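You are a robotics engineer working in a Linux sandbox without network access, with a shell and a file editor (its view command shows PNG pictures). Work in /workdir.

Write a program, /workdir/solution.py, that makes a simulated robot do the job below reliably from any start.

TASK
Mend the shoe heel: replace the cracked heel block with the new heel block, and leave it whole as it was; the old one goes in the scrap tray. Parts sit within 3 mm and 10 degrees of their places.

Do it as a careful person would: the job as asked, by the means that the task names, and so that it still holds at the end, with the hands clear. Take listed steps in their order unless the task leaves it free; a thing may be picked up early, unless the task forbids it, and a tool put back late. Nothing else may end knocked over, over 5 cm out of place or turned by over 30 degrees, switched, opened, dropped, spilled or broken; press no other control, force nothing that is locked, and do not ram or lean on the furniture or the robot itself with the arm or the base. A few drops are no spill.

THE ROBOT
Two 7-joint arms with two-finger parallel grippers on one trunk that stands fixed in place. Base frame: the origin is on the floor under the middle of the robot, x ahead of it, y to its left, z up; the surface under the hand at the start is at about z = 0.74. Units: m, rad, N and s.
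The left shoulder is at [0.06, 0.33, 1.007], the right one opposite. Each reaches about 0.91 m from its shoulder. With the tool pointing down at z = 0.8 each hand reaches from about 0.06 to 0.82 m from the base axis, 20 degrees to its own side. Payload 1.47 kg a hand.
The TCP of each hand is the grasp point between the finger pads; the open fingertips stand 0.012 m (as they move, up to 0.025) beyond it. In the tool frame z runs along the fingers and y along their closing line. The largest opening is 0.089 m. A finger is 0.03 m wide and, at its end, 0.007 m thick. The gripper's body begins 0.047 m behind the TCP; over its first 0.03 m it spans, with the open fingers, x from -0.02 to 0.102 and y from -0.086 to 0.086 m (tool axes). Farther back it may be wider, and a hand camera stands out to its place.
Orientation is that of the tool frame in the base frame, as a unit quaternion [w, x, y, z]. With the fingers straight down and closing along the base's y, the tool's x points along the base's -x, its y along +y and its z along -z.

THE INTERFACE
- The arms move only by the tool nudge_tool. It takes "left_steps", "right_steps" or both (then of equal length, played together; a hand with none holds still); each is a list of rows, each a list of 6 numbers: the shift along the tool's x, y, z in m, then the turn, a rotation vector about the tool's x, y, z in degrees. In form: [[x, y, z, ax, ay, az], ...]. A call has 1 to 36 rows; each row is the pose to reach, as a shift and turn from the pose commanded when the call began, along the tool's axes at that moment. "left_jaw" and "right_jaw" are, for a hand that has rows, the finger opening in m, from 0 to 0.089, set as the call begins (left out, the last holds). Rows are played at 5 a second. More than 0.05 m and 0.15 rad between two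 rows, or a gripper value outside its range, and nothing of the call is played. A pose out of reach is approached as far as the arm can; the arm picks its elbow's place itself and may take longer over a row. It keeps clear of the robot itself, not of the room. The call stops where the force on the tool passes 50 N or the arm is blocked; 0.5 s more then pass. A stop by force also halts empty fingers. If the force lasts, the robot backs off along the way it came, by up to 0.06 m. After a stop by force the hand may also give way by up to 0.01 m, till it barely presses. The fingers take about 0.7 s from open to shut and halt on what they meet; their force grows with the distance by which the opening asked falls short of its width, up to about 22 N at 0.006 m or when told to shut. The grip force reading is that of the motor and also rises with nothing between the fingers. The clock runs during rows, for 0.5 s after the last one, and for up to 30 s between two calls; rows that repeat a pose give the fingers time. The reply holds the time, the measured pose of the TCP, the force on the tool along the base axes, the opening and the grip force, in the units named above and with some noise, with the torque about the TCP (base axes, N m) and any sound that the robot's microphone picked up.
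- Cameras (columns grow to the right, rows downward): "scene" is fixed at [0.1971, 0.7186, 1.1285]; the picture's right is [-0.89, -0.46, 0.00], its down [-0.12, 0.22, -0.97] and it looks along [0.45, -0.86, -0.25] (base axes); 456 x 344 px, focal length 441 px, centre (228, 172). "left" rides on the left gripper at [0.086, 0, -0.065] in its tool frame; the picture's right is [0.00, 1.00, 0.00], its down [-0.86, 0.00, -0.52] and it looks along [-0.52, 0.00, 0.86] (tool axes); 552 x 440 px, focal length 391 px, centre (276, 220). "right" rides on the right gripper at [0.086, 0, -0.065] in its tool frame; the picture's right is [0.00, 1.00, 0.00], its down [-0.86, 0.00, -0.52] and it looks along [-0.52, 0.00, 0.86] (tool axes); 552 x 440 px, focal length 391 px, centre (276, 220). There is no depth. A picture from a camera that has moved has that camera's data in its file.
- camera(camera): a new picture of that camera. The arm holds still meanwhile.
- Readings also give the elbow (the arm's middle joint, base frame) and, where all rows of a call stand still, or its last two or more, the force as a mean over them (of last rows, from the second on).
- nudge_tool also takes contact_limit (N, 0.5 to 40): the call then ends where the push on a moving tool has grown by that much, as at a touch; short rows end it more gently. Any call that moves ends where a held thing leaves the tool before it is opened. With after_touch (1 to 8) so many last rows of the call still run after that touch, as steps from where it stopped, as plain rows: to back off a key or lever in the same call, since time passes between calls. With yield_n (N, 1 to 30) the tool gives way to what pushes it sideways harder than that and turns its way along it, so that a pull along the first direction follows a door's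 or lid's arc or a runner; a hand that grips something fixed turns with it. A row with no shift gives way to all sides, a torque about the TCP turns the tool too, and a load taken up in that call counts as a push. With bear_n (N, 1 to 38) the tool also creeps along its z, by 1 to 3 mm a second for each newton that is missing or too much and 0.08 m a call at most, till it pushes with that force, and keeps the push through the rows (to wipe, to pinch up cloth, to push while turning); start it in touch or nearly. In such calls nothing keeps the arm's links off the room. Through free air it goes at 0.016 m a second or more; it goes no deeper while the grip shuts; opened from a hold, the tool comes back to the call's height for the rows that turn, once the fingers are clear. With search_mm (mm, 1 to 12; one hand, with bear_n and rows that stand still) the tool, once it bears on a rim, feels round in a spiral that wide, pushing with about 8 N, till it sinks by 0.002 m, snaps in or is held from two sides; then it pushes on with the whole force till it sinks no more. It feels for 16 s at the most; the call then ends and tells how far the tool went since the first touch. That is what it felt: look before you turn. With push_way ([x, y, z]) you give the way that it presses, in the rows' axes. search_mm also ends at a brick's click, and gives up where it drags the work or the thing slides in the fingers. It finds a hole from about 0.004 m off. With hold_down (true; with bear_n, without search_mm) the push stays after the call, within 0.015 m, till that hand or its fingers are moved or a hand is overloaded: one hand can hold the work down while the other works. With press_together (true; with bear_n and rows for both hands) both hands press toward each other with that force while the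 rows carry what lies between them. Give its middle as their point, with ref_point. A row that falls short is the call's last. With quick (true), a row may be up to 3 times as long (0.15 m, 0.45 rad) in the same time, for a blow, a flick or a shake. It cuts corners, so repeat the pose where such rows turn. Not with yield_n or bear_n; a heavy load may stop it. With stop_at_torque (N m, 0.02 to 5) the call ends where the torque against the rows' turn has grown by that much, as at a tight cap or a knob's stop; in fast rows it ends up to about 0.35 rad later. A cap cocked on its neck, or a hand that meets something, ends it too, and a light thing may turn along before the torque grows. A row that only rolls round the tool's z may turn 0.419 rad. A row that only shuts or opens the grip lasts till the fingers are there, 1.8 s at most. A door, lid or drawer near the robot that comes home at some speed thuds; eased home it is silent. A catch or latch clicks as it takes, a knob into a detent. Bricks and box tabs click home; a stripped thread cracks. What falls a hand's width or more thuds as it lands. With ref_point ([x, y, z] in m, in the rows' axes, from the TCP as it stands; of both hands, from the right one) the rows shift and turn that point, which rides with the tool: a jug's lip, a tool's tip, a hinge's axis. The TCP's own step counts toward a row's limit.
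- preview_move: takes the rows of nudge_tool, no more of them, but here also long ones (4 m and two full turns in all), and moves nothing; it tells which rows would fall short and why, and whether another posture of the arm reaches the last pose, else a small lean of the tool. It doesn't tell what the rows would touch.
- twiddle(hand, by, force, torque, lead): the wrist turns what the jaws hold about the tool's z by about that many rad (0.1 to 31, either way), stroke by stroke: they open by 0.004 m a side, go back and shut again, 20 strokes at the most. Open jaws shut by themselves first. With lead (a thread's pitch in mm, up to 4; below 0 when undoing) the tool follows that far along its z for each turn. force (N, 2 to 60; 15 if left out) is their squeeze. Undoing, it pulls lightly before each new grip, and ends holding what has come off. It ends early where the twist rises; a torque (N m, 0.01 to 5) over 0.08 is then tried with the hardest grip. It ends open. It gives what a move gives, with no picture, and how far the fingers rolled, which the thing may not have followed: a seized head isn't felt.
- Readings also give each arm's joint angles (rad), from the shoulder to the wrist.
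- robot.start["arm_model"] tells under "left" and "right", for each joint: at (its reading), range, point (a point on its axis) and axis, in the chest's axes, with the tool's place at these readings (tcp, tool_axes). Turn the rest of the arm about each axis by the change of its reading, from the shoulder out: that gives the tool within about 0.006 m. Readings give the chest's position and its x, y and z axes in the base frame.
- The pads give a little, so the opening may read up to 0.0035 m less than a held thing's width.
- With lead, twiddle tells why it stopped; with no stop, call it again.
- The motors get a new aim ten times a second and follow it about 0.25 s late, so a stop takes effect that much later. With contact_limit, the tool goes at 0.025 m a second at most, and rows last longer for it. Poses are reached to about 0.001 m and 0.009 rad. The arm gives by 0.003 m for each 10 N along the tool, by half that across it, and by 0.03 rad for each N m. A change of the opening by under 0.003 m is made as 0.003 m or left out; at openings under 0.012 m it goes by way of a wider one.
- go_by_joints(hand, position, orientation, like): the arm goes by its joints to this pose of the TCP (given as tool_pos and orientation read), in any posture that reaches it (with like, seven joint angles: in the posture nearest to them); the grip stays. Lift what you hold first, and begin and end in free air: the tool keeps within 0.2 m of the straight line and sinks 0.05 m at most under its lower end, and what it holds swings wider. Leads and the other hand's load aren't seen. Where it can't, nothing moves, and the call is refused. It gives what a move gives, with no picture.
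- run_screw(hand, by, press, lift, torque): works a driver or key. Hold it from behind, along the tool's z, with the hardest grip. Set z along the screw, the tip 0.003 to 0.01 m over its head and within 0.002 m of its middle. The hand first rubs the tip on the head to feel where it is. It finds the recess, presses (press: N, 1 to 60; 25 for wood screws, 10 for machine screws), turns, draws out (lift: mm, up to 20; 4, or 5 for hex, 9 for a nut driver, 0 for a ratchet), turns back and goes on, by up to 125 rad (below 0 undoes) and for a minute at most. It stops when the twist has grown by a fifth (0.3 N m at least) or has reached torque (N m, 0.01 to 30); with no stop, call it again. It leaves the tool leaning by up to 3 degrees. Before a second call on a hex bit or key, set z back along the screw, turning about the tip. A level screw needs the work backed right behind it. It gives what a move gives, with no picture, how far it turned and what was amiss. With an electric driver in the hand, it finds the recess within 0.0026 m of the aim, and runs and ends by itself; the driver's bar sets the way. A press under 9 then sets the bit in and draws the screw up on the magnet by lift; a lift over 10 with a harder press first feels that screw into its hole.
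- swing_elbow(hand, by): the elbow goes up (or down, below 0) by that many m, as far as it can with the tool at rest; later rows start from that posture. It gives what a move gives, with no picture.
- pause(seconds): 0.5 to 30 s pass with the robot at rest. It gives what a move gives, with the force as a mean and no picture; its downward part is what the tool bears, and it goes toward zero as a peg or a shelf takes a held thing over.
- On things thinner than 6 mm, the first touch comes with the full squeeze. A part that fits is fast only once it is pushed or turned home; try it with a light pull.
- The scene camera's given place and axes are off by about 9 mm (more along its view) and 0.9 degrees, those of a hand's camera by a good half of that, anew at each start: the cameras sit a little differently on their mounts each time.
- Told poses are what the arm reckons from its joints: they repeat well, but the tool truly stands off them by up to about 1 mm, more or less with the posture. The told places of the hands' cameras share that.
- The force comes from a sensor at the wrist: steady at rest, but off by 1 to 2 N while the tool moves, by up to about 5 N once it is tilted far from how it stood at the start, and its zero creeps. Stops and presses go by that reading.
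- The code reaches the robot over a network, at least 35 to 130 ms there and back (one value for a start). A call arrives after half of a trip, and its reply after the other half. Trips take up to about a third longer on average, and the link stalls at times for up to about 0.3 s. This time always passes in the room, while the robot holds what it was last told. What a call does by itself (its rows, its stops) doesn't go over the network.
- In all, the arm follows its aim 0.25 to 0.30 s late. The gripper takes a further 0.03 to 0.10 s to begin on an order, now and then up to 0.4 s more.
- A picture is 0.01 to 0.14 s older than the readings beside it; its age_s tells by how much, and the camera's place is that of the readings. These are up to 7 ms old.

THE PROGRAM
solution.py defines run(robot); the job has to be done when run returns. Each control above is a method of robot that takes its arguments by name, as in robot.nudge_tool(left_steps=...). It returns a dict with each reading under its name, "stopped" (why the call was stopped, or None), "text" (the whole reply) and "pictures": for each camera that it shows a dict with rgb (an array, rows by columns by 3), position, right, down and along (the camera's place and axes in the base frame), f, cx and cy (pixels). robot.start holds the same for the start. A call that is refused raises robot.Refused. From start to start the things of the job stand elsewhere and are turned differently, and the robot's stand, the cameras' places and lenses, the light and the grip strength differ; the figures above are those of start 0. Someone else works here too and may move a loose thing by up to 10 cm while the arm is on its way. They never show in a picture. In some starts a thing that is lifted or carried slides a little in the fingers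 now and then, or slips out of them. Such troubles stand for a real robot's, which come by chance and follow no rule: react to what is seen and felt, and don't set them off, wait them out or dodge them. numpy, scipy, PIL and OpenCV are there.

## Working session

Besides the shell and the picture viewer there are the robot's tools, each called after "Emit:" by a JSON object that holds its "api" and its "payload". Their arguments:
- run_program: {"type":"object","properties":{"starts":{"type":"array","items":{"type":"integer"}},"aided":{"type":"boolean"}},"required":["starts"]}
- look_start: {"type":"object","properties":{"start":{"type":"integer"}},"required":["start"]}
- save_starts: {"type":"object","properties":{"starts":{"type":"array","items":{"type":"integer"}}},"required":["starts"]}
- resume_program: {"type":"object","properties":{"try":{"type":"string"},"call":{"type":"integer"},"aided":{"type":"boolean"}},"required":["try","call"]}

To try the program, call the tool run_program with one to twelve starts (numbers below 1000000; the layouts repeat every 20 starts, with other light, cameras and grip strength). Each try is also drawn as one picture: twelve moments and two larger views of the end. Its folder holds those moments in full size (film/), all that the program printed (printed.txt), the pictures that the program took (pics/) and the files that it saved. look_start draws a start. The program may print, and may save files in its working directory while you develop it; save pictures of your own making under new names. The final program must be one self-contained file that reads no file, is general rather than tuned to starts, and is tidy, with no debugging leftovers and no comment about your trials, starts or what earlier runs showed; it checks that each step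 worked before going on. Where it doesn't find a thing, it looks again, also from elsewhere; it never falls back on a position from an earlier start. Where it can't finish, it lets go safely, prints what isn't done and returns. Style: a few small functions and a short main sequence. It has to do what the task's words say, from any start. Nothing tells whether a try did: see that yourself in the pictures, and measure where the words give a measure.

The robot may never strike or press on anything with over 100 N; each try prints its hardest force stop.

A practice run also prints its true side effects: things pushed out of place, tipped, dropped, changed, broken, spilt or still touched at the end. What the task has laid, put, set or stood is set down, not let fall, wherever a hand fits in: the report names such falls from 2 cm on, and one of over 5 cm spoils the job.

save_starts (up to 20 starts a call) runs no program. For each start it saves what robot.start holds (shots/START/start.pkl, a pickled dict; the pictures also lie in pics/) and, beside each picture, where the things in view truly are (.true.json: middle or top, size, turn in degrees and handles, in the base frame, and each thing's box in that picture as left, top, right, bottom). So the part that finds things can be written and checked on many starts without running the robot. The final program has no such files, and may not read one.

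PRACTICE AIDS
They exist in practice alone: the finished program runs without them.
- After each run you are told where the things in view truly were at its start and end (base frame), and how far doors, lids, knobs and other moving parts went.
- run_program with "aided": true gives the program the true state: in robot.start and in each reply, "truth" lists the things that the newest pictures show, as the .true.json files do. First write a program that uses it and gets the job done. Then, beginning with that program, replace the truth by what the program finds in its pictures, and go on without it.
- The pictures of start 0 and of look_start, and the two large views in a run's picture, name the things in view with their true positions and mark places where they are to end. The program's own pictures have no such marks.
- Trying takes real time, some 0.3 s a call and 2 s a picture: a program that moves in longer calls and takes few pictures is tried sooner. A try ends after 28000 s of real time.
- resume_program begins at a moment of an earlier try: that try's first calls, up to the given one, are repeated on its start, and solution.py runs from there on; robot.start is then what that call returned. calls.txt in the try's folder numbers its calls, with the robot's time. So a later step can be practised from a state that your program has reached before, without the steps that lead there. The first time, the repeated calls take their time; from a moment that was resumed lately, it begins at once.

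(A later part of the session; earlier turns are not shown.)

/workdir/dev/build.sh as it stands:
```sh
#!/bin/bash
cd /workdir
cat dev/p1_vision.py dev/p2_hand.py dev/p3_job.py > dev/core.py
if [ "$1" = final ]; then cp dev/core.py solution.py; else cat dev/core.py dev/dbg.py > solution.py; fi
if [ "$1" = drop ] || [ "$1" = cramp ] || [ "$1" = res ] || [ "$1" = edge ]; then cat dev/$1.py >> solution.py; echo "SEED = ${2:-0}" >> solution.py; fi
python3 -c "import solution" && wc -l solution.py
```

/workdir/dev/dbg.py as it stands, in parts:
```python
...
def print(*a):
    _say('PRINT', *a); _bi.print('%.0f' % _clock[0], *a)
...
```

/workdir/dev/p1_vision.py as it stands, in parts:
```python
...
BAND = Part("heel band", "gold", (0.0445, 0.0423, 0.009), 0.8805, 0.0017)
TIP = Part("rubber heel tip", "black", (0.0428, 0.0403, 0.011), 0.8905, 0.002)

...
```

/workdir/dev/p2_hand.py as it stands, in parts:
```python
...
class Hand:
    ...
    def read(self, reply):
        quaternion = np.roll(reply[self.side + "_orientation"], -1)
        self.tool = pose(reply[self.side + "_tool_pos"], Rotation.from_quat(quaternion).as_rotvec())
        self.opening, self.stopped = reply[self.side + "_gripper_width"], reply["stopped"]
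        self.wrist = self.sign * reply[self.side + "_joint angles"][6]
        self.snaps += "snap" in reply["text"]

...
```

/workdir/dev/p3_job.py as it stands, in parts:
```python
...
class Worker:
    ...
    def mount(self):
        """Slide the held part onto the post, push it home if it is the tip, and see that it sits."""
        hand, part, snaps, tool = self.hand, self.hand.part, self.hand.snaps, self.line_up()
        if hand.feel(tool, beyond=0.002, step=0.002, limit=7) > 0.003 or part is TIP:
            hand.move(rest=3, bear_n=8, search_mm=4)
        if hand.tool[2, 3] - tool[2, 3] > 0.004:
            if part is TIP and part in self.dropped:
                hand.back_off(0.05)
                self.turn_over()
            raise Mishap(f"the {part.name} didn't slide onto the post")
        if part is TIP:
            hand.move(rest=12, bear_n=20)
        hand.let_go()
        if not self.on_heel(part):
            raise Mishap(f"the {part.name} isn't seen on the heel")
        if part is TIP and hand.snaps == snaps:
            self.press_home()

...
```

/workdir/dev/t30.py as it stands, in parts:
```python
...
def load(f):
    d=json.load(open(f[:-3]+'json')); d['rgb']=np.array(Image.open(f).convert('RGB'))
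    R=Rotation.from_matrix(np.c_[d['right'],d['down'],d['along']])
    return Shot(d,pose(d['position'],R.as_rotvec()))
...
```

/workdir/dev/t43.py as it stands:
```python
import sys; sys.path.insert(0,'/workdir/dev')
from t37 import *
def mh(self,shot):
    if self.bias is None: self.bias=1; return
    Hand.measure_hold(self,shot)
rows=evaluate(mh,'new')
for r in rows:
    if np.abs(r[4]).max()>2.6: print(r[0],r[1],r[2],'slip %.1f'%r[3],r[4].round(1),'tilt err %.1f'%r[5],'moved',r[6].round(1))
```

Emit:
{"api": "run_program", "payload": {"starts": [130,131,132,133,134,135,136,137,138,139], "aided": true}}

```text
start 130: the program ran to its end; ended at 242 s after 130 calls; force stops 0; side effects: none; picture: runs/032_start130/film.png
truly, at the start (base frame, m): upturned shoe middle [0.583, 0.006, 0.823], turned -108.0 degrees; heel lift middle [0.61, 0.086, 0.847], turned -108.0 degrees; new heel block middle [0.536, -0.229, 0.764], turned 17.0 degrees; heel band middle [0.61, 0.086, 0.88], turned -108.0 degrees; rubber heel tip middle [0.61, 0.086, 0.891], turned -108.0 degrees; cracked heel block middle [0.61, 0.086, 0.863], turned -108.0 degrees; scrap tray top [0.61, 0.252, 0.756], turned -94.0 degrees; scrap tray middle [0.61, 0.252, 0.764], turned -94.0 degrees; heel work board middle [0.614, 0.051, 0.746], turned -94.0 degrees
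truly, at the end (base frame, m): upturned shoe middle [0.584, 0.005, 0.823], turned -108.0 degrees; heel lift middle [0.61, 0.086, 0.847], turned -108.0 degrees; new heel block middle [0.61, 0.085, 0.863], turned -109.0 degrees; heel band middle [0.61, 0.085, 0.88], turned -109.0 degrees; rubber heel tip middle [0.61, 0.086, 0.891], turned -108.0 degrees; cracked heel block middle [0.611, 0.252, 0.768], turned -4.0 degrees; scrap tray top [0.61, 0.252, 0.756], turned -94.0 degrees
236 The heel is mended.
t=242 calls=130 pics=32 elbows 0.54 0.35

start 131: the program ran to its end; ended at 370 s after 186 calls; force stops 0; side effects: none; picture: runs/032_start131/film.png
truly, at the start (base frame, m): upturned shoe middle [0.646, 0.046, 0.823], turned -92.0 degrees; heel lift middle [0.649, 0.13, 0.847], turned -92.0 degrees; new heel block middle [0.622, -0.216, 0.76], turned 30.0 degrees; heel band middle [0.649, 0.13, 0.88], turned -92.0 degrees; rubber heel tip middle [0.649, 0.13, 0.891], turned -92.0 degrees; cracked heel block middle [0.649, 0.13, 0.863], turned -92.0 degrees; scrap tray top [0.515, -0.006, 0.755], turned -77.0 degrees; scrap tray middle [0.513, -0.006, 0.764], turned -77.0 degrees; heel work board middle [0.634, 0.108, 0.746], turned -88.0 degrees
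truly, at the end (base frame, m): upturned shoe middle [0.646, 0.046, 0.823], turned -92.0 degrees; heel lift middle [0.649, 0.13, 0.847], turned -91.0 degrees; new heel block middle [0.648, 0.13, 0.863], turned -92.0 degrees; heel band middle [0.649, 0.13, 0.88], turned -92.0 degrees; rubber heel tip middle [0.649, 0.13, 0.891], turned -92.0 degrees; cracked heel block middle [0.502, -0.01, 0.765], turned 14.0 degrees; scrap tray top [0.514, -0.007, 0.755], turned -77.0 degrees
62 Trying again: the heel band slipped out of the fingers.
111 Trying again: the cracked heel block slipped out of the fingers.
232 Trying again: the heel band slipped out of the fingers.
363 The heel is mended.
t=370 calls=186 pics=47 elbows 0.32 0.38

start 132: the program ran to its end; ended at 214 s after 118 calls; force stops 0; side effects: none; picture: runs/032_start132/film.png
truly, at the start (base frame, m): upturned shoe middle [0.522, -0.037, 0.823], turned -72.0 degrees; heel lift middle [0.496, 0.043, 0.847], turned -72.0 degrees; new heel block middle [0.432, -0.278, 0.758], turned 45.0 degrees; heel band middle [0.496, 0.043, 0.88], turned -72.0 degrees; rubber heel tip middle [0.496, 0.043, 0.891], turned -72.0 degrees; cracked heel block middle [0.496, 0.043, 0.863], turned -72.0 degrees; scrap tray top [0.5, 0.26, 0.756], turned -90.0 degrees; scrap tray middle [0.5, 0.26, 0.764], turned -90.0 degrees; heel work board middle [0.52, 0.06, 0.746], turned -90.0 degrees
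truly, at the end (base frame, m): upturned shoe middle [0.522, -0.037, 0.823], turned -72.0 degrees; heel lift middle [0.496, 0.043, 0.847], turned -72.0 degrees; new heel block middle [0.496, 0.043, 0.863], turned -72.0 degrees; heel band middle [0.496, 0.043, 0.88], turned -70.0 degrees; rubber heel tip middle [0.496, 0.043, 0.891], turned -70.0 degrees; cracked heel block middle [0.501, 0.26, 0.768], turned 0.0 degrees; scrap tray top [0.5, 0.26, 0.756], turned -90.0 degrees
208 The heel is mended.
t=214 calls=118 pics=29 elbows 0.37 0.34

start 133: the program ran to its end; ended at 245 s after 131 calls; force stops 0; side effects: none; picture: runs/032_start133/film.png
truly, at the start (base frame, m): upturned shoe middle [0.546, -0.044, 0.823], turned -78.0 degrees; heel lift middle [0.529, 0.039, 0.847], turned -78.0 degrees; new heel block middle [0.447, -0.264, 0.76], turned 168.0 degrees; heel band middle [0.529, 0.039, 0.88], turned -78.0 degrees; rubber heel tip middle [0.529, 0.039, 0.891], turned -78.0 degrees; cracked heel block middle [0.529, 0.039, 0.863], turned -78.0 degrees; scrap tray top [0.506, 0.257, 0.756], turned -92.0 degrees; scrap tray middle [0.506, 0.257, 0.764], turned -92.0 degrees; heel work board middle [0.52, 0.057, 0.746], turned -92.0 degrees
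truly, at the end (base frame, m): upturned shoe middle [0.546, -0.044, 0.823], turned -78.0 degrees; heel lift middle [0.529, 0.039, 0.847], turned -78.0 degrees; new heel block middle [0.529, 0.039, 0.863], turned -79.0 degrees; heel band middle [0.529, 0.039, 0.88], turned -79.0 degrees; rubber heel tip middle [0.529, 0.039, 0.891], turned -79.0 degrees; cracked heel block middle [0.507, 0.257, 0.768], turned -2.0 degrees; scrap tray top [0.506, 0.257, 0.756], turned -92.0 degrees
64 Trying again: the heel band slipped out of the fingers.
239 The heel is mended.
t=245 calls=131 pics=32 elbows 0.38 0.35

start 134: the program ran to its end; ended at 299 s after 154 calls; force stops 0; side effects: none; picture: runs/032_start134/film.png
truly, at the start (base frame, m): upturned shoe middle [0.521, -0.073, 0.823], turned -59.0 degrees; heel lift middle [0.478, 0.0, 0.847], turned -59.0 degrees; new heel block middle [0.484, -0.37, 0.759], turned 102.0 degrees; heel band middle [0.478, 0.0, 0.88], turned -59.0 degrees; rubber heel tip middle [0.478, 0.0, 0.891], turned -59.0 degrees; cracked heel block middle [0.478, 0.0, 0.863], turned -59.0 degrees; scrap tray top [0.461, 0.161, 0.756], turned -86.0 degrees; scrap tray middle [0.461, 0.161, 0.764], turned -86.0 degrees; heel work board middle [0.494, -0.037, 0.746], turned -86.0 degrees
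truly, at the end (base frame, m): upturned shoe middle [0.518, -0.071, 0.823], turned -59.0 degrees; heel lift middle [0.475, 0.001, 0.847], turned -59.0 degrees; new heel block middle [0.475, 0.001, 0.863], turned -59.0 degrees; heel band middle [0.475, 0.001, 0.88], turned -58.0 degrees; rubber heel tip middle [0.474, 0.001, 0.891], turned -58.0 degrees; cracked heel block middle [0.463, 0.162, 0.768], turned 4.0 degrees; scrap tray top [0.461, 0.161, 0.756], turned -86.0 degrees
62 Trying again: the heel band slipped out of the fingers.
85 Trying again: the heel band slipped out of the fingers.
109 Trying again: the heel band has moved.
293 The heel is mended.
t=299 calls=154 pics=39 elbows 0.35 0.35

start 135: the program ran to its end; ended at 239 s after 131 calls; force stops 0; side effects: none; picture: runs/032_start135/film.png
truly, at the start (base frame, m): upturned shoe middle [0.566, 0.044, 0.823], turned -110.0 degrees; heel lift middle [0.595, 0.123, 0.847], turned -110.0 degrees; new heel block middle [0.533, -0.183, 0.759], turned 103.0 degrees; heel band middle [0.595, 0.123, 0.88], turned -110.0 degrees; rubber heel tip middle [0.595, 0.123, 0.891], turned -110.0 degrees; cracked heel block middle [0.595, 0.123, 0.863], turned -110.0 degrees; scrap tray top [0.534, 0.347, 0.756], turned -86.0 degrees; scrap tray middle [0.534, 0.347, 0.764], turned -86.0 degrees; heel work board middle [0.569, 0.149, 0.746], turned -86.0 degrees
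truly, at the end (base frame, m): upturned shoe middle [0.567, 0.044, 0.823], turned -110.0 degrees; heel lift middle [0.595, 0.123, 0.847], turned -110.0 degrees; new heel block middle [0.595, 0.123, 0.863], turned -109.0 degrees; heel band middle [0.595, 0.123, 0.88], turned -109.0 degrees; rubber heel tip middle [0.595, 0.123, 0.891], turned -109.0 degrees; cracked heel block middle [0.537, 0.347, 0.768], turned 5.0 degrees; scrap tray top [0.534, 0.347, 0.756], turned -86.0 degrees; scrap tray middle [0.534, 0.347, 0.764], turned -86.0 degrees
232 The heel is mended.
t=239 calls=131 pics=32 elbows 0.35 0.34

start 136: the program ran to its end; ended at 228 s after 119 calls; force stops 0; side effects: none; picture: runs/032_start136/film.png
truly, at the start (base frame, m): upturned shoe middle [0.692, -0.052, 0.823], turned -50.0 degrees; heel lift middle [0.637, 0.012, 0.847], turned -50.0 degrees; new heel block middle [0.583, -0.23, 0.764], turned 82.0 degrees; heel band middle [0.637, 0.012, 0.88], turned -50.0 degrees; rubber heel tip middle [0.637, 0.012, 0.891], turned -50.0 degrees; cracked heel block middle [0.637, 0.012, 0.863], turned -50.0 degrees; scrap tray top [0.652, 0.243, 0.756], turned -88.0 degrees
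truly, at the end (base frame, m): upturned shoe middle [0.692, -0.052, 0.823], turned -50.0 degrees; heel lift middle [0.638, 0.012, 0.847], turned -50.0 degrees; new heel block middle [0.638, 0.012, 0.863], turned -50.0 degrees; heel band middle [0.638, 0.012, 0.88], turned -50.0 degrees; rubber heel tip middle [0.638, 0.012, 0.891], turned -50.0 degrees; cracked heel block middle [0.653, 0.242, 0.768], turned 2.0 degrees; scrap tray top [0.652, 0.243, 0.756], turned -88.0 degrees
222 The heel is mended.
t=228 calls=119 pics=29 elbows 0.40 0.33

start 137: the program ran to its end; ended at 222 s after 117 calls; force stops 0; side effects: none; picture: runs/032_start137/film.png
truly, at the start (base frame, m): upturned shoe middle [0.632, -0.099, 0.823], turned -96.0 degrees; heel lift middle [0.641, -0.015, 0.847], turned -96.0 degrees; new heel block middle [0.517, -0.344, 0.764], turned 90.0 degrees; heel band middle [0.641, -0.015, 0.88], turned -96.0 degrees; rubber heel tip middle [0.641, -0.015, 0.891], turned -96.0 degrees; cracked heel block middle [0.641, -0.015, 0.863], turned -96.0 degrees; scrap tray top [0.494, 0.002, 0.756], turned -95.0 degrees; scrap tray middle [0.494, 0.002, 0.764], turned -95.0 degrees
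truly, at the end (base frame, m): upturned shoe middle [0.632, -0.099, 0.823], turned -96.0 degrees; heel lift middle [0.641, -0.015, 0.847], turned -96.0 degrees; new heel block middle [0.641, -0.014, 0.863], turned -96.0 degrees; heel band middle [0.641, -0.015, 0.88], turned -96.0 degrees; rubber heel tip middle [0.641, -0.015, 0.891], turned -95.0 degrees; cracked heel block middle [0.494, 0.002, 0.768], turned 175.0 degrees; scrap tray top [0.494, 0.002, 0.756], turned -95.0 degrees
213 The heel is mended.
t=222 calls=117 pics=29 elbows 0.32 0.41

start 138: the program ran to its end; ended at 234 s after 130 calls; force stops 0; side effects: none; picture: runs/032_start138/film.png
truly, at the start (base frame, m): upturned shoe middle [0.648, 0.093, 0.823], turned -83.0 degrees; heel lift middle [0.638, 0.177, 0.847], turned -83.0 degrees; new heel block middle [0.646, -0.248, 0.761], turned 18.0 degrees; heel band middle [0.638, 0.176, 0.88], turned -83.0 degrees; rubber heel tip middle [0.638, 0.176, 0.891], turned -83.0 degrees; cracked heel block middle [0.638, 0.177, 0.863], turned -83.0 degrees; scrap tray top [0.57, 0.268, 0.756], turned -84.0 degrees; scrap tray middle [0.57, 0.268, 0.764], turned -84.0 degrees
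truly, at the end (base frame, m): upturned shoe middle [0.648, 0.093, 0.823], turned -83.0 degrees; heel lift middle [0.638, 0.176, 0.847], turned -83.0 degrees; new heel block middle [0.637, 0.176, 0.863], turned -83.0 degrees; heel band middle [0.638, 0.176, 0.88], turned -83.0 degrees; rubber heel tip middle [0.638, 0.176, 0.891], turned -83.0 degrees; cracked heel block middle [0.569, 0.268, 0.768], turned 6.0 degrees; scrap tray top [0.57, 0.268, 0.756], turned -84.0 degrees
228 The heel is mended.
t=234 calls=130 pics=32 elbows 0.50 0.40

start 139: the program ran to its end; ended at 230 s after 123 calls; force stops 0; side effects: none; picture: runs/032_start139/film.png
truly, at the start (base frame, m): upturned shoe middle [0.536, 0.048, 0.823], turned -75.0 degrees; heel lift middle [0.515, 0.129, 0.847], turned -75.0 degrees; new heel block middle [0.423, -0.203, 0.761], turned -97.0 degrees; heel band middle [0.515, 0.129, 0.88], turned -75.0 degrees; rubber heel tip middle [0.515, 0.129, 0.891], turned -75.0 degrees; cracked heel block middle [0.515, 0.129, 0.863], turned -75.0 degrees; scrap tray top [0.503, 0.32, 0.756], turned -89.0 degrees; scrap tray middle [0.503, 0.32, 0.764], turned -89.0 degrees; heel work board middle [0.527, 0.121, 0.746], turned -89.0 degrees
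truly, at the end (base frame, m): upturned shoe middle [0.536, 0.048, 0.823], turned -75.0 degrees; heel lift middle [0.515, 0.129, 0.847], turned -75.0 degrees; new heel block middle [0.515, 0.13, 0.863], turned -76.0 degrees; heel band middle [0.515, 0.13, 0.88], turned -75.0 degrees; rubber heel tip middle [0.515, 0.129, 0.891], turned -74.0 degrees; cracked heel block middle [0.502, 0.32, 0.768], turned 2.0 degrees; scrap tray top [0.503, 0.32, 0.756], turned -89.0 degrees; scrap tray middle [0.503, 0.32, 0.764], turned -89.0 degrees
223 The heel is mended.
t=230 calls=123 pics=31 elbows 0.39 0.32
```

```bash
cd /workdir && python3 dev/t36.py 32; python3 - <<'EOF'
import pickle
L=pickle.load(open('/workdir/runs/032_start134/log.pkl','rb'))
print([(i,round(e['t']),t['centre'][:2]) for i,e in enumerate(L) for t in e['truth'] if t['name']=='heel lift'])
EOF
grep -n ">> \(pick\|pull\|park\|scrap\|mount\|recover\|turn\|press\)\|PRINT" runs/032_start131/log.txt | cut -c1-100 | head -40; grep -n "bear_n\|contact_limit': 7" runs/032_start134/log.txt | sed -e 's/ j7.*E \[[^]]*\]//' | cut -c1-260
```

```text
red heel 10 mean [0.81 0.05 0.5 ] sd [0.67 0.39 0.38]
red hold 10 mean [0.38 0.06 0.27] sd [0.64 0.4  0.5 ]
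red miss 10 mean [ 0.44 -0.01  0.23] sd [0.65 0.4  0.37]
gold heel 10 mean [ 0.62 -0.22  0.15] sd [0.75 0.4  0.25]
gold hold 10 mean [ 0.41 -0.17  0.52] sd [0.45 0.4  0.54]
gold miss 10 mean [ 0.22 -0.05 -0.37] sd [0.64 0.35 0.49]
black heel 10 mean [ 0.61 -0.2  -0.01] sd [0.73 0.42 0.43]
black hold 10 mean [0.87 0.   0.98] sd [0.58 0.33 0.59]
black miss 10 mean [-0.25 -0.2  -1.  ] sd [0.73 0.35 0.39]
032_start132 black 2.7 [-0.3 -0.3 -1. ] [-0.1  0.2 -0. ] [-0.1 -0.5 -1. ]
032_start136 red 35.1 [1.2 0.2 0.8] [-0.6 -0.2  0.3] [1.8 0.5 0.5]
032_start137 black 3.0 [-0.   0.1 -0.2] [0.9 0.  1.2] [-0.9  0.1 -1.4]
032_start139 black 3.2 [-0.6 -0.2 -0.2] [ 1.2 -0.6  1.5] [-1.8  0.4 -1.7]
[(0, 7, [0.478, 0.0]), (1, 13, [0.478, 0.0]), (2, 16, [0.478, 0.0]), (3, 24, [0.478, 0.0]), (4, 29, [0.478, 0.0]), (5, 39, [0.474, 0.001]), (6, 50, [0.474, 0.001]), (7, 55, [0.474, 0.001]), (8, 66, [0.475, 0.001]), (9, 69, [0.475, 0.001]), (10, 74, [0.475, 0.001]), (11, 79, [0.475, 0.001]), (12, 89, [0.475, 0.001]), (13, 98, [0.475, 0.001]), (14, 109, [0.475, 0.001]), (15, 122, [0.475, 0.001]), (16, 135, [0.475, 0.001]), (17, 140, [0.475, 0.001]), (18, 147, [0.475, 0.001]), (19, 158, [0.475, 0.001]), (20, 163, [0.475, 0.001]), (21, 171, [0.475, 0.001]), (22, 173, [0.475, 0.001]), (23, 180, [0.475, 0.001]), (24, 183, [0.475, 0.001]), (25, 191, [0.475, 0.001]), (26, 196, [0.475, 0.001]), (27, 207, [0.475, 0.001]), (28, 220, [0.475, 0.001]), (29, 233, [0.475, 0.001]), (30, 238, [0.475, 0.001]), (31, 245, [0.475, 0.001]), (32, 245, [0.475, 0.001]), (33, 256, [0.475, 0.001]), (34, 260, [0.475, 0.001]), (35, 265, [0.475, 0.001]), (36, 273, [0.475, 0.001]), (37, 273, [0.475, 0.001]), (38, 293, [0.475, 0.001])]
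17:  16.9 c13  >> pick rubber heel tip
30:  33.4 c20  >> park
43:  45.0 c26  >> pick heel band
56:  57.8 c33  >> park
59:  62.0 c34  PRINT Trying again: the heel band slipped out of the fingers.
60:  62.0 c34  >> recover heel band
63:  65.3 c36  >> pick heel band
80:  87.0 c45  >> park
93:  97.8 c51  >> pick cracked heel block
106: 111.2 c58  PRINT Trying again: the cracked heel block slipped out of the fingers.
107: 111.2 c58  >> recover cracked heel block
115: 116.0 c62  >> pick cracked heel block
128: 127.2 c69  >> scrap
150: 143.6 c80  >> pick new heel block
166: 163.6 c90  >> park
179: 175.3 c96  >> pick new heel block
194: 194.2 c105 >> mount
211: 214.4 c114 >> pick heel band
224: 228.3 c121 >> mount
226: 231.6 c122 PRINT Trying again: the heel band slipped out of the fingers.
227: 231.6 c122 >> recover heel band
235: 236.8 c126 >> pick heel band
255: 273.9 c138 >> pull_clear heel band (0.6496 0.1924 0.7568) y-91.0 t0.0
285: 308.7 c153 >> mount
306: 323.7 c163 >> pick rubber heel tip
319: 339.8 c170 >> mount
342: 363.2 c182 PRINT The heel is mended.
199: 215.4 c107     r 25 {'contact_limit': 7} [0.4755, -0.0006, 0.8825] F [-0.6, -0.2, 2.7] w 0.0444  
236: 251.7 c127     l 12 {'contact_limit': 7} [0.476, -0.0016, 0.9022] F [-0.9, 1.2, 3.9] w 0.0428  
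270: 278.6 c144     l 8 {'contact_limit': 7} [0.4758, -0.0015, 0.9129] F [0.3, 0.4, 0.8] w 0.0413 stopped in row 8 (left hand): the force on the tool changed by as much as was asked; the c 
272: 285.0 c145     l 3 {'bear_n': 8, 'search_mm': 4} [0.475, -0.0015, 0.9129] F [0.9, 0.0, 0.6] w 0.0413 stopped in row 3 (left hand): it sank and bears again, or is held from two sides; the comm ['the left tool went since the first touch: [-0.0012, 0.0004, 0
273: 288.0 c146     l 12 {'bear_n': 20} [0.4758, -0.0027, 0.909] F [-3.8, 5.4, 18.6] w 0.0413  ['heard: snap']
```

```bash
cd /workdir && sed -n 17,42p runs/032_start134/log.txt | sed -e 's/ j7.*E \[[^]]*\]//' | cut -c1-200; python3 - <<'EOF'
import pickle,glob,numpy as np
out=[]
for f in sorted(glob.glob('/workdir/runs/0[23]*/log.pkl')):
    L=pickle.load(open(f,'rb'))
    c=[(e['t'],t['centre'][:2]) for e in L for t in e['truth'] or [] if t['name']=='upturned shoe']
    if not c: continue
    d=[(round(c[i+1][0]),round(1000*np.hypot(*np.subtract(c[i+1][1],c[i][1])),1)) for i in range(len(c)-1) if np.hypot(*np.subtract(c[i+1][1],c[i][1]))>0.0015]
    if d: out.append((f.split('/')[3],d))
print(len(out),out)
EOF
```

```text
  16.5 c13  >> pick rubber heel tip
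  24.3 c14      l 20 {'left_jaw': 0.06} [0.4799, -0.004, 0.9702] F [0.3, 0.8, 0.1] w 0.06  
  24.3 c14  LOOK #3 left (0.4799 -0.0040 0.9702) y-58.8 t0.1
  24.3 c15    match heel black 3 q 0.68 moved 1.8 (0.4777 -0.0005 0.0006) y-59.4 t0.0 ERR -0.3 -0.7 0.6 yaw -0.4 (true tilt 0) 0.1s
  25.7 c16      l 3 {'left_jaw': 0.06} [0.4783, -0.0032, 0.9708] F [0.6, 0.5, -0.2] w 0.06  
  25.7 c16  >> straddle rubber heel tip (0.4788 -0.0024 0.9114) y-59.4 t0.0
  25.7 c16  >> feel (0.4788 -0.0024 0.9114) y-59.4 t0.0
  28.9 c17      l 13 {'contact_limit': 4} [0.4784, -0.0024, 0.9111] F [0.5, 0.0, 0.2] w 0.06  
  28.9 c17  << left -0.3 mm
  28.9 c17  LOOK #4 left (0.4784 -0.0024 0.9111) y-59.3 t0.1
  28.9 c18    match heel black 4 q 0.72 moved 1.3 (0.4781 -0.0015 0.0013) y-59.4 t0.0 ERR 0.3 -1.7 1.3 yaw -0.4 (true tilt 0) 0.1s
  28.9 c18  >> feel (0.4793 -0.0035 0.9121) y-59.4 t0.0
  30.0 c19      l 2 {'contact_limit': 4} [0.4798, -0.0028, 0.9124] F [0.5, 0.5, 0.0] w 0.06  
  30.0 c19  << left 0.3 mm
  32.0 c20      l 5 {'left_jaw': 0.0} [0.4796, -0.0029, 0.9123] F [0.3, -0.1, 0.1] w 0.0413  ['heard: pop']
  34.4 c21      l 9  [0.4798, -0.0028, 0.9673] F [0.1, 0.0, -0.1] w 0.0413  
  34.4 c21  >> park
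  34.4 c21  >> set_down (0.4568 0.3198 0.7455) y-59.4 t0.0
  38.8 c22      l 17  [0.4588, 0.3181, 0.816] F [0.5, 0.3, -0.2] w 0.0413  
  38.8 c22  LOOK #5 left (0.4588 0.3181 0.8160) y-59.6 t0.0
  38.8 c23    hold rubber heel tip q 0.65 at [-1.7  0.  20.5] change [0. 0. 0.] [-0. -0. -0.] ERR 1.0 -1.5 1.5 yaw -0.6 (true tilt 0)
  38.8 c23  >> feel (0.4577 0.3184 0.7720) y-59.4 t0.0
  41.5 c24      l 10 {'contact_limit': 4} [0.4578, 0.3186, 0.7721] F [0.2, 0.4, -0.2] w 0.0413  
  41.5 c24  << left 0.1 mm
  41.5 c24  >> feel (0.4577 0.3184 0.7660) y-59.4 t0.0
  43.0 c25      l 9 {'contact_limit': 3} [0.4579, 0.3186, 0.7673] F [0.5, 0.2, 0.2] w 0.0413 stopped in row 5 (left hand): the force on the tool changed by as much as was asked; the c 
1 [('032_start134', [(39, np.float64(3.6))])]
```

```bash
cd /workdir && sed -i 's/(0.0428, 0.0403, 0.011)/(0.0428, 0.0409, 0.011)/' dev/p1_vision.py && dev/build.sh && python3 dev/t43.py | head -3
```

```text
1175 solution.py
new red | still 54 x 0.47+-0.53 max 1.4 z -0.31+-0.49 | slid 9 x 0.83+-0.27 max 1.4 z -0.12+-0.32 | all slid rms [1.4 0.6 0.6]
new gold | still 54 x 0.29+-0.55 max 1.7 z 0.18+-0.53 | slid 9 x -0.31+-0.65 max 1.5 z 0.23+-0.53 | all slid rms [0.8 0.7 0.9]
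new black | still 57 x 0.15+-0.68 max 1.9 z 0.27+-0.64 | slid 3 x 0.62+-0.54 max 1.3 z -0.17+-0.38 | all slid rms [0.8 0.5 1.1]Exception ignored on flushing sys.stdout:
BrokenPipeError: [Errno 32] Broken pipe
```

```bash
cd /workdir && python3 - <<'EOF'
p='dev/p3_job.py'; s=open(p).read()
s=s.replace("""        if hand.tool[2, 3] - tool[2, 3] > 0.004:
""","""        # A search that has found the post ends with a stop.
        if hand.tool[2, 3] - tool[2, 3] > (0.005 if hand.stopped else 0.003):
""")
open(p,'w').write(s)
EOF
cat dev/drop.py; dev/build.sh drop 5
```

```text
# ---- stress test: let the held part go at a random point of a carry
import zlib as _z
_DROPS = {}
_travel = Hand.travel
def _drop_travel(self, *goals, jaw=None):
    if not _DROPS:
        rng = np.random.default_rng(_z.crc32(self.robot.start['pictures']['scene']['rgb'].tobytes()) + SEED)
        _DROPS.update(rng=rng, n=0, at=set(rng.choice(8, 2, replace=False).tolist()))
    if self.part and len(goals) > 3:
        _DROPS['n'] += 1
        if _DROPS['n'] - 1 in _DROPS['at']:
            k = int(_DROPS['rng'].integers(1, len(goals)))
            part = self.part
            self.move(*goals[:k], rest=0)
            self.part = None
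            _bi.print('DROP', part.name, self.tool[:3, 3].round(3)); _say('DROP', part.name)
            self.move(*goals[k:k + 2], jaw=0.07, rest=2)
            self.move(jaw=0.0, rest=4)
            raise Mishap(f"the {part.name} slipped out of the fingers")
    return _travel(self, *goals, jaw=jaw)
Hand.travel = _drop_travel
1200 solution.py
```

Emit:
{"api": "run_program", "payload": {"starts": [140,141,142,143,144,145,146,147,148,149], "aided": true}}

```text
start 140: the program ran to its end; ended at 344 s after 168 calls; force stops 0; side effects: none; picture: runs/033_start140/film.png
truly, at the start (base frame, m): upturned shoe middle [0.538, -0.205, 0.823], turned -88.0 degrees; heel lift middle [0.536, -0.121, 0.847], turned -88.0 degrees; new heel block middle [0.594, -0.429, 0.752], turned -160.0 degrees; heel band middle [0.536, -0.121, 0.88], turned -88.0 degrees; rubber heel tip middle [0.536, -0.121, 0.891], turned -88.0 degrees; cracked heel block middle [0.536, -0.121, 0.863], turned -88.0 degrees; scrap tray top [0.49, 0.1, 0.756], turned -85.0 degrees; scrap tray middle [0.49, 0.1, 0.764], turned -85.0 degrees; heel work board middle [0.529, -0.097, 0.746], turned -85.0 degrees
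truly, at the end (base frame, m): upturned shoe middle [0.538, -0.205, 0.823], turned -88.0 degrees; heel lift middle [0.536, -0.121, 0.847], turned -88.0 degrees; new heel block middle [0.536, -0.121, 0.863], turned -89.0 degrees; heel band middle [0.536, -0.121, 0.88], turned -89.0 degrees; rubber heel tip middle [0.536, -0.121, 0.891], turned -89.0 degrees; cracked heel block middle [0.492, 0.1, 0.768], turned 6.0 degrees; scrap tray top [0.49, 0.1, 0.756], turned -85.0 degrees
DROP new heel block [ 0.596 -0.199  0.95 ]
146 Trying again: the new heel block slipped out of the fingers.
DROP heel band [ 0.643 -0.29   0.918]
262 Trying again: the heel band slipped out of the fingers.
336 The heel is mended.
t=344 calls=168 pics=39 elbows 0.35 0.51

start 141: the program ran to its end; ended at 293 s after 141 calls; force stops 0; side effects: none; picture: runs/033_start141/film.png
truly, at the start (base frame, m): upturned shoe middle [0.51, -0.021, 0.823], turned -105.0 degrees; heel lift middle [0.532, 0.06, 0.847], turned -105.0 degrees; new heel block middle [0.362, -0.234, 0.761], turned 91.0 degrees; heel band middle [0.532, 0.06, 0.88], turned -105.0 degrees; rubber heel tip middle [0.532, 0.06, 0.891], turned -105.0 degrees; cracked heel block middle [0.532, 0.06, 0.863], turned -105.0 degrees; scrap tray top [0.466, 0.264, 0.756], turned -89.0 degrees; scrap tray middle [0.466, 0.264, 0.764], turned -89.0 degrees; heel work board middle [0.489, 0.064, 0.746], turned -89.0 degrees; heel leaflet middle [0.778, 0.254, 0.873], turned -87.0 degrees
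truly, at the end (base frame, m): upturned shoe middle [0.51, -0.021, 0.823], turned -105.0 degrees; heel lift middle [0.532, 0.061, 0.847], turned -105.0 degrees; new heel block middle [0.533, 0.029, 0.872], turned 166.0 degrees; heel band middle [0.514, 0.425, 0.744], turned -59.0 degrees; rubber heel tip middle [0.413, 0.125, 0.757], turned -105.0 degrees; cracked heel block middle [0.467, 0.264, 0.768], turned 1.0 degrees; scrap tray top [0.466, 0.264, 0.756], turned -89.0 degrees; scrap tray middle [0.466, 0.264, 0.764], turned -89.0 degrees
DROP new heel block [ 0.515 -0.089  0.95 ]
124 Trying again: the new heel block slipped out of the fingers.
DROP new heel block [ 0.521 -0.003  0.955]
157 Trying again: the new heel block slipped out of the fingers.
285 Stopped: the new heel block isn't to be seen. Not done: fitting the new block, putting back the band, pressing on the tip.
t=293 calls=141 pics=37 elbows 0.38 0.38

start 142: the program ran to its end; ended at 490 s after 173 calls; force stops 0; side effects: none; picture: runs/033_start142/film.png
truly, at the start (base frame, m): upturned shoe middle [0.623, -0.011, 0.823], turned -75.0 degrees; heel lift middle [0.602, 0.071, 0.847], turned -75.0 degrees; new heel block middle [0.53, -0.311, 0.764], turned -77.0 degrees; heel band middle [0.602, 0.071, 0.88], turned -75.0 degrees; rubber heel tip middle [0.602, 0.071, 0.891], turned -75.0 degrees; cracked heel block middle [0.602, 0.071, 0.863], turned -75.0 degrees; scrap tray top [0.576, 0.177, 0.756], turned -88.0 degrees
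truly, at the end (base frame, m): upturned shoe middle [0.623, -0.011, 0.823], turned -75.0 degrees; heel lift middle [0.602, 0.071, 0.847], turned -75.0 degrees; new heel block middle [0.53, -0.311, 0.764], turned -77.0 degrees; heel band middle [0.602, 0.071, 0.88], turned -75.0 degrees; rubber heel tip middle [0.586, 0.338, 0.745], turned -75.0 degrees; cracked heel block middle [0.602, 0.071, 0.863], turned -75.0 degrees; scrap tray top [0.576, 0.177, 0.756], turned -88.0 degrees
56 Trying again: the heel band slipped out of the fingers.
DROP heel band [0.602 0.07  0.94 ]
78 Trying again: the heel band slipped out of the fingers.
238 Trying again: the fingers didn't close on the heel band as they should.
267 Trying again: the fingers didn't close on the heel band as they should.
295 Trying again: the fingers didn't close on the heel band as they should.
323 Trying again: the fingers didn't close on the heel band as they should.
350 Trying again: the fingers didn't close on the heel band as they should.
377 Trying again: the fingers didn't close on the heel band as they should.
404 Trying again: the fingers didn't close on the heel band as they should.
420 Trying again: the heel band has moved.
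455 Trying again: the fingers didn't close on the heel band as they should.
472 Trying again: the heel band has moved.
483 Stopped: the heel band couldn't be brought to its place. Not done: taking off the band, scrapping the cracked block, fitting the new block, putting back the band, pressing on the tip.
t=490 calls=173 pics=45 elbows 0.38 0.31

start 143: the program ran to its end; ended at 314 s after 167 calls; force stops 0; side effects: none; picture: runs/033_start143/film.png
truly, at the start (base frame, m): upturned shoe middle [0.63, 0.02, 0.823], turned -89.0 degrees; heel lift middle [0.63, 0.104, 0.847], turned -89.0 degrees; new heel block middle [0.63, -0.325, 0.752], turned -52.0 degrees; heel band middle [0.63, 0.104, 0.88], turned -89.0 degrees; rubber heel tip middle [0.63, 0.104, 0.891], turned -89.0 degrees; cracked heel block middle [0.63, 0.104, 0.863], turned -89.0 degrees; scrap tray top [0.61, 0.214, 0.756], turned -91.0 degrees; scrap tray middle [0.61, 0.214, 0.764], turned -91.0 degrees
truly, at the end (base frame, m): upturned shoe middle [0.631, 0.02, 0.823], turned -90.0 degrees; heel lift middle [0.63, 0.104, 0.847], turned -89.0 degrees; new heel block middle [0.63, 0.104, 0.863], turned -89.0 degrees; heel band middle [0.63, 0.103, 0.88], turned -89.0 degrees; rubber heel tip middle [0.63, 0.104, 0.891], turned -89.0 degrees; cracked heel block middle [0.611, 0.214, 0.768], turned -1.0 degrees; scrap tray top [0.61, 0.214, 0.756], turned -91.0 degrees
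181 Trying again: the heel band has moved.
DROP heel band [0.72  0.399 0.819]
206 Trying again: the heel band slipped out of the fingers.
DROP rubber heel tip [0.684 0.313 0.819]
268 Trying again: the rubber heel tip slipped out of the fingers.
308 The heel is mended.
t=314 calls=167 pics=41 elbows 0.53 0.37

start 144: the program ran to its end; ended at 342 s after 179 calls; force stops 0; side effects: none; picture: runs/033_start144/film.png
truly, at the start (base frame, m): upturned shoe middle [0.685, 0.125, 0.823], turned -56.0 degrees; heel lift middle [0.638, 0.195, 0.847], turned -56.0 degrees; new heel block middle [0.681, -0.232, 0.752], turned 95.0 degrees; heel band middle [0.638, 0.195, 0.88], turned -56.0 degrees; rubber heel tip middle [0.638, 0.195, 0.891], turned -56.0 degrees; cracked heel block middle [0.638, 0.195, 0.863], turned -56.0 degrees; scrap tray top [0.673, 0.357, 0.756], turned -92.0 degrees
truly, at the end (base frame, m): upturned shoe middle [0.685, 0.125, 0.823], turned -56.0 degrees; heel lift middle [0.638, 0.195, 0.847], turned -56.0 degrees; new heel block middle [0.638, 0.194, 0.863], turned -55.0 degrees; heel band middle [0.638, 0.194, 0.88], turned -55.0 degrees; rubber heel tip middle [0.638, 0.195, 0.891], turned -55.0 degrees; cracked heel block middle [0.677, 0.357, 0.768], turned -2.0 degrees; scrap tray top [0.673, 0.357, 0.756], turned -92.0 degrees
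DROP rubber heel tip [0.621 0.072 0.938]
41 Trying again: the rubber heel tip slipped out of the fingers.
DROP new heel block [0.628 0.055 0.95 ]
208 Trying again: the new heel block slipped out of the fingers.
336 The heel is mended.
t=342 calls=179 pics=40 elbows 0.53 0.32

start 145: the program ran to its end; ended at 419 s after 225 calls; force stops 0; side effects: none; picture: runs/033_start145/film.png
truly, at the start (base frame, m): upturned shoe middle [0.498, 0.045, 0.823], turned -115.0 degrees; heel lift middle [0.533, 0.122, 0.847], turned -115.0 degrees; new heel block middle [0.411, -0.258, 0.761], turned -83.0 degrees; heel band middle [0.533, 0.122, 0.88], turned -115.0 degrees; rubber heel tip middle [0.533, 0.122, 0.891], turned -115.0 degrees; cracked heel block middle [0.533, 0.122, 0.863], turned -115.0 degrees; scrap tray top [0.457, 0.265, 0.756], turned -89.0 degrees; heel work board middle [0.482, 0.065, 0.746], turned -89.0 degrees; scrap tray middle [0.457, 0.265, 0.764], turned -89.0 degrees
truly, at the end (base frame, m): upturned shoe middle [0.498, 0.044, 0.823], turned -115.0 degrees; heel lift middle [0.533, 0.121, 0.847], turned -115.0 degrees; new heel block middle [0.534, 0.121, 0.863], turned -115.0 degrees; heel band middle [0.533, 0.121, 0.88], turned -115.0 degrees; rubber heel tip middle [0.533, 0.121, 0.891], turned -114.0 degrees; cracked heel block middle [0.459, 0.264, 0.768], turned 2.0 degrees; scrap tray top [0.457, 0.265, 0.756], turned -89.0 degrees; scrap tray middle [0.457, 0.265, 0.764], turned -89.0 degrees
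DROP rubber heel tip [0.554 0.183 0.941]
36 Trying again: the rubber heel tip slipped out of the fingers.
127 Trying again: the left arm didn't get where it was sent.
DROP heel band [ 0.443 -0.116  0.848]
134 Trying again: the heel band slipped out of the fingers.
142 Trying again: the fingers didn't get down round the heel band.
149 Trying again: the fingers didn't get down round the heel band.
160 Trying again: the fingers didn't get down round the heel band.
167 Trying again: the fingers didn't get down round the heel band.
363 Trying again: the rubber heel tip slipped out of the fingers.
413 The heel is mended.
t=419 calls=225 pics=46 elbows 0.43 0.42

start 146: the program ran to its end; ended at 314 s after 170 calls; force stops 0; side effects: none; picture: runs/033_start146/film.png
truly, at the start (base frame, m): upturned shoe middle [0.64, 0.03, 0.823], turned -85.0 degrees; heel lift middle [0.633, 0.114, 0.847], turned -85.0 degrees; new heel block middle [0.611, -0.28, 0.759], turned 48.0 degrees; heel band middle [0.633, 0.114, 0.88], turned -85.0 degrees; rubber heel tip middle [0.633, 0.114, 0.891], turned -85.0 degrees; cracked heel block middle [0.633, 0.114, 0.863], turned -85.0 degrees; scrap tray top [0.653, 0.251, 0.756], turned -88.0 degrees
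truly, at the end (base frame, m): upturned shoe middle [0.641, 0.03, 0.823], turned -85.0 degrees; heel lift middle [0.633, 0.114, 0.847], turned -85.0 degrees; new heel block middle [0.633, 0.114, 0.863], turned -85.0 degrees; heel band middle [0.633, 0.114, 0.88], turned -85.0 degrees; rubber heel tip middle [0.633, 0.114, 0.891], turned -86.0 degrees; cracked heel block middle [0.657, 0.251, 0.768], turned 3.0 degrees; scrap tray top [0.653, 0.251, 0.756], turned -88.0 degrees
DROP new heel block [ 0.495 -0.154  0.82 ]
155 Trying again: the new heel block slipped out of the fingers.
DROP rubber heel tip [0.571 0.317 0.82 ]
235 Trying again: the rubber heel tip slipped out of the fingers.
307 The heel is mended.
t=314 calls=170 pics=39 elbows 0.34 0.38

start 147: the program ran to its end; ended at 223 s after 117 calls; force stops 0; side effects: heel block old was dropped, not set down; picture: runs/033_start147/film.png
truly, at the start (base frame, m): upturned shoe middle [0.449, -0.052, 0.823], turned -115.0 degrees; heel lift middle [0.485, 0.024, 0.847], turned -115.0 degrees; new heel block middle [0.488, -0.302, 0.764], turned 131.0 degrees; heel band middle [0.485, 0.024, 0.88], turned -115.0 degrees; rubber heel tip middle [0.485, 0.024, 0.891], turned -115.0 degrees; cracked heel block middle [0.485, 0.024, 0.863], turned -115.0 degrees; scrap tray top [0.438, 0.191, 0.756], turned -86.0 degrees; scrap tray middle [0.438, 0.191, 0.764], turned -86.0 degrees; heel work board middle [0.472, -0.007, 0.746], turned -86.0 degrees
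truly, at the end (base frame, m): upturned shoe middle [0.45, -0.052, 0.823], turned -115.0 degrees; heel lift middle [0.486, 0.024, 0.847], turned -115.0 degrees; new heel block middle [0.486, 0.025, 0.863], turned -115.0 degrees; heel band middle [0.485, 0.024, 0.88], turned -116.0 degrees; rubber heel tip middle [0.486, 0.024, 0.891], turned -116.0 degrees; cracked heel block middle [0.439, 0.207, 0.768], turned 5.0 degrees; scrap tray top [0.438, 0.191, 0.756], turned -86.0 degrees
DROP cracked heel block [0.429 0.159 0.935]
90 Trying again: the cracked heel block slipped out of the fingers.
217 The heel is mended.
t=223 calls=117 pics=28 elbows 0.37 0.37

start 148: the program ran to its end; ended at 389 s after 174 calls; force stops 0; side effects: none; picture: runs/033_start148/film.png
truly, at the start (base frame, m): upturned shoe middle [0.568, -0.005, 0.823], turned -73.0 degrees; heel lift middle [0.543, 0.075, 0.847], turned -73.0 degrees; new heel block middle [0.558, -0.171, 0.764], turned -109.0 degrees; heel band middle [0.543, 0.075, 0.88], turned -73.0 degrees; rubber heel tip middle [0.543, 0.075, 0.891], turned -73.0 degrees; cracked heel block middle [0.543, 0.075, 0.863], turned -73.0 degrees; scrap tray top [0.523, 0.295, 0.756], turned -88.0 degrees; scrap tray middle [0.523, 0.295, 0.764], turned -88.0 degrees; heel work board middle [0.548, 0.095, 0.746], turned -88.0 degrees
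truly, at the end (base frame, m): upturned shoe middle [0.568, -0.006, 0.823], turned -73.0 degrees; heel lift middle [0.543, 0.075, 0.847], turned -73.0 degrees; new heel block middle [0.544, 0.075, 0.863], turned -74.0 degrees; heel band middle [0.544, 0.075, 0.88], turned -74.0 degrees; rubber heel tip middle [0.544, 0.075, 0.891], turned -74.0 degrees; cracked heel block middle [0.522, 0.296, 0.768], turned -89.0 degrees; scrap tray top [0.523, 0.296, 0.756], turned -89.0 degrees
DROP heel band [0.61  0.356 0.819]
67 Trying again: the heel band slipped out of the fingers.
DROP cracked heel block [0.514 0.229 0.934]
202 Trying again: the cracked heel block slipped out of the fingers.
382 The heel is mended.
t=389 calls=174 pics=41 elbows 0.39 0.42

start 149: the program ran to its end; ended at 337 s after 168 calls; force stops 0; side effects: none; picture: runs/033_start149/film.png
truly, at the start (base frame, m): upturned shoe middle [0.551, -0.086, 0.823], turned -77.0 degrees; heel lift middle [0.532, -0.004, 0.847], turned -77.0 degrees; new heel block middle [0.447, -0.366, 0.761], turned -130.0 degrees; heel band middle [0.532, -0.004, 0.88], turned -77.0 degrees; rubber heel tip middle [0.532, -0.004, 0.891], turned -77.0 degrees; cracked heel block middle [0.532, -0.004, 0.863], turned -77.0 degrees; scrap tray top [0.535, 0.158, 0.756], turned -90.0 degrees; scrap tray middle [0.535, 0.158, 0.764], turned -90.0 degrees; heel work board middle [0.553, -0.042, 0.746], turned -90.0 degrees
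truly, at the end (base frame, m): upturned shoe middle [0.551, -0.086, 0.823], turned -77.0 degrees; heel lift middle [0.533, -0.004, 0.847], turned -77.0 degrees; new heel block middle [0.533, -0.003, 0.863], turned -77.0 degrees; heel band middle [0.533, -0.004, 0.88], turned -76.0 degrees; rubber heel tip middle [0.532, -0.004, 0.891], turned -76.0 degrees; cracked heel block middle [0.535, 0.158, 0.768], turned 0.0 degrees; scrap tray top [0.535, 0.158, 0.756], turned -90.0 degrees
DROP rubber heel tip [0.634 0.165 0.819]
38 Trying again: the rubber heel tip slipped out of the fingers.
DROP heel band [0.453 0.252 0.82 ]
126 Trying again: the heel band slipped out of the fingers.
240 Trying again: the heel band has moved.
332 The heel is mended.
t=337 calls=168 pics=39 elbows 0.35 0.35
```

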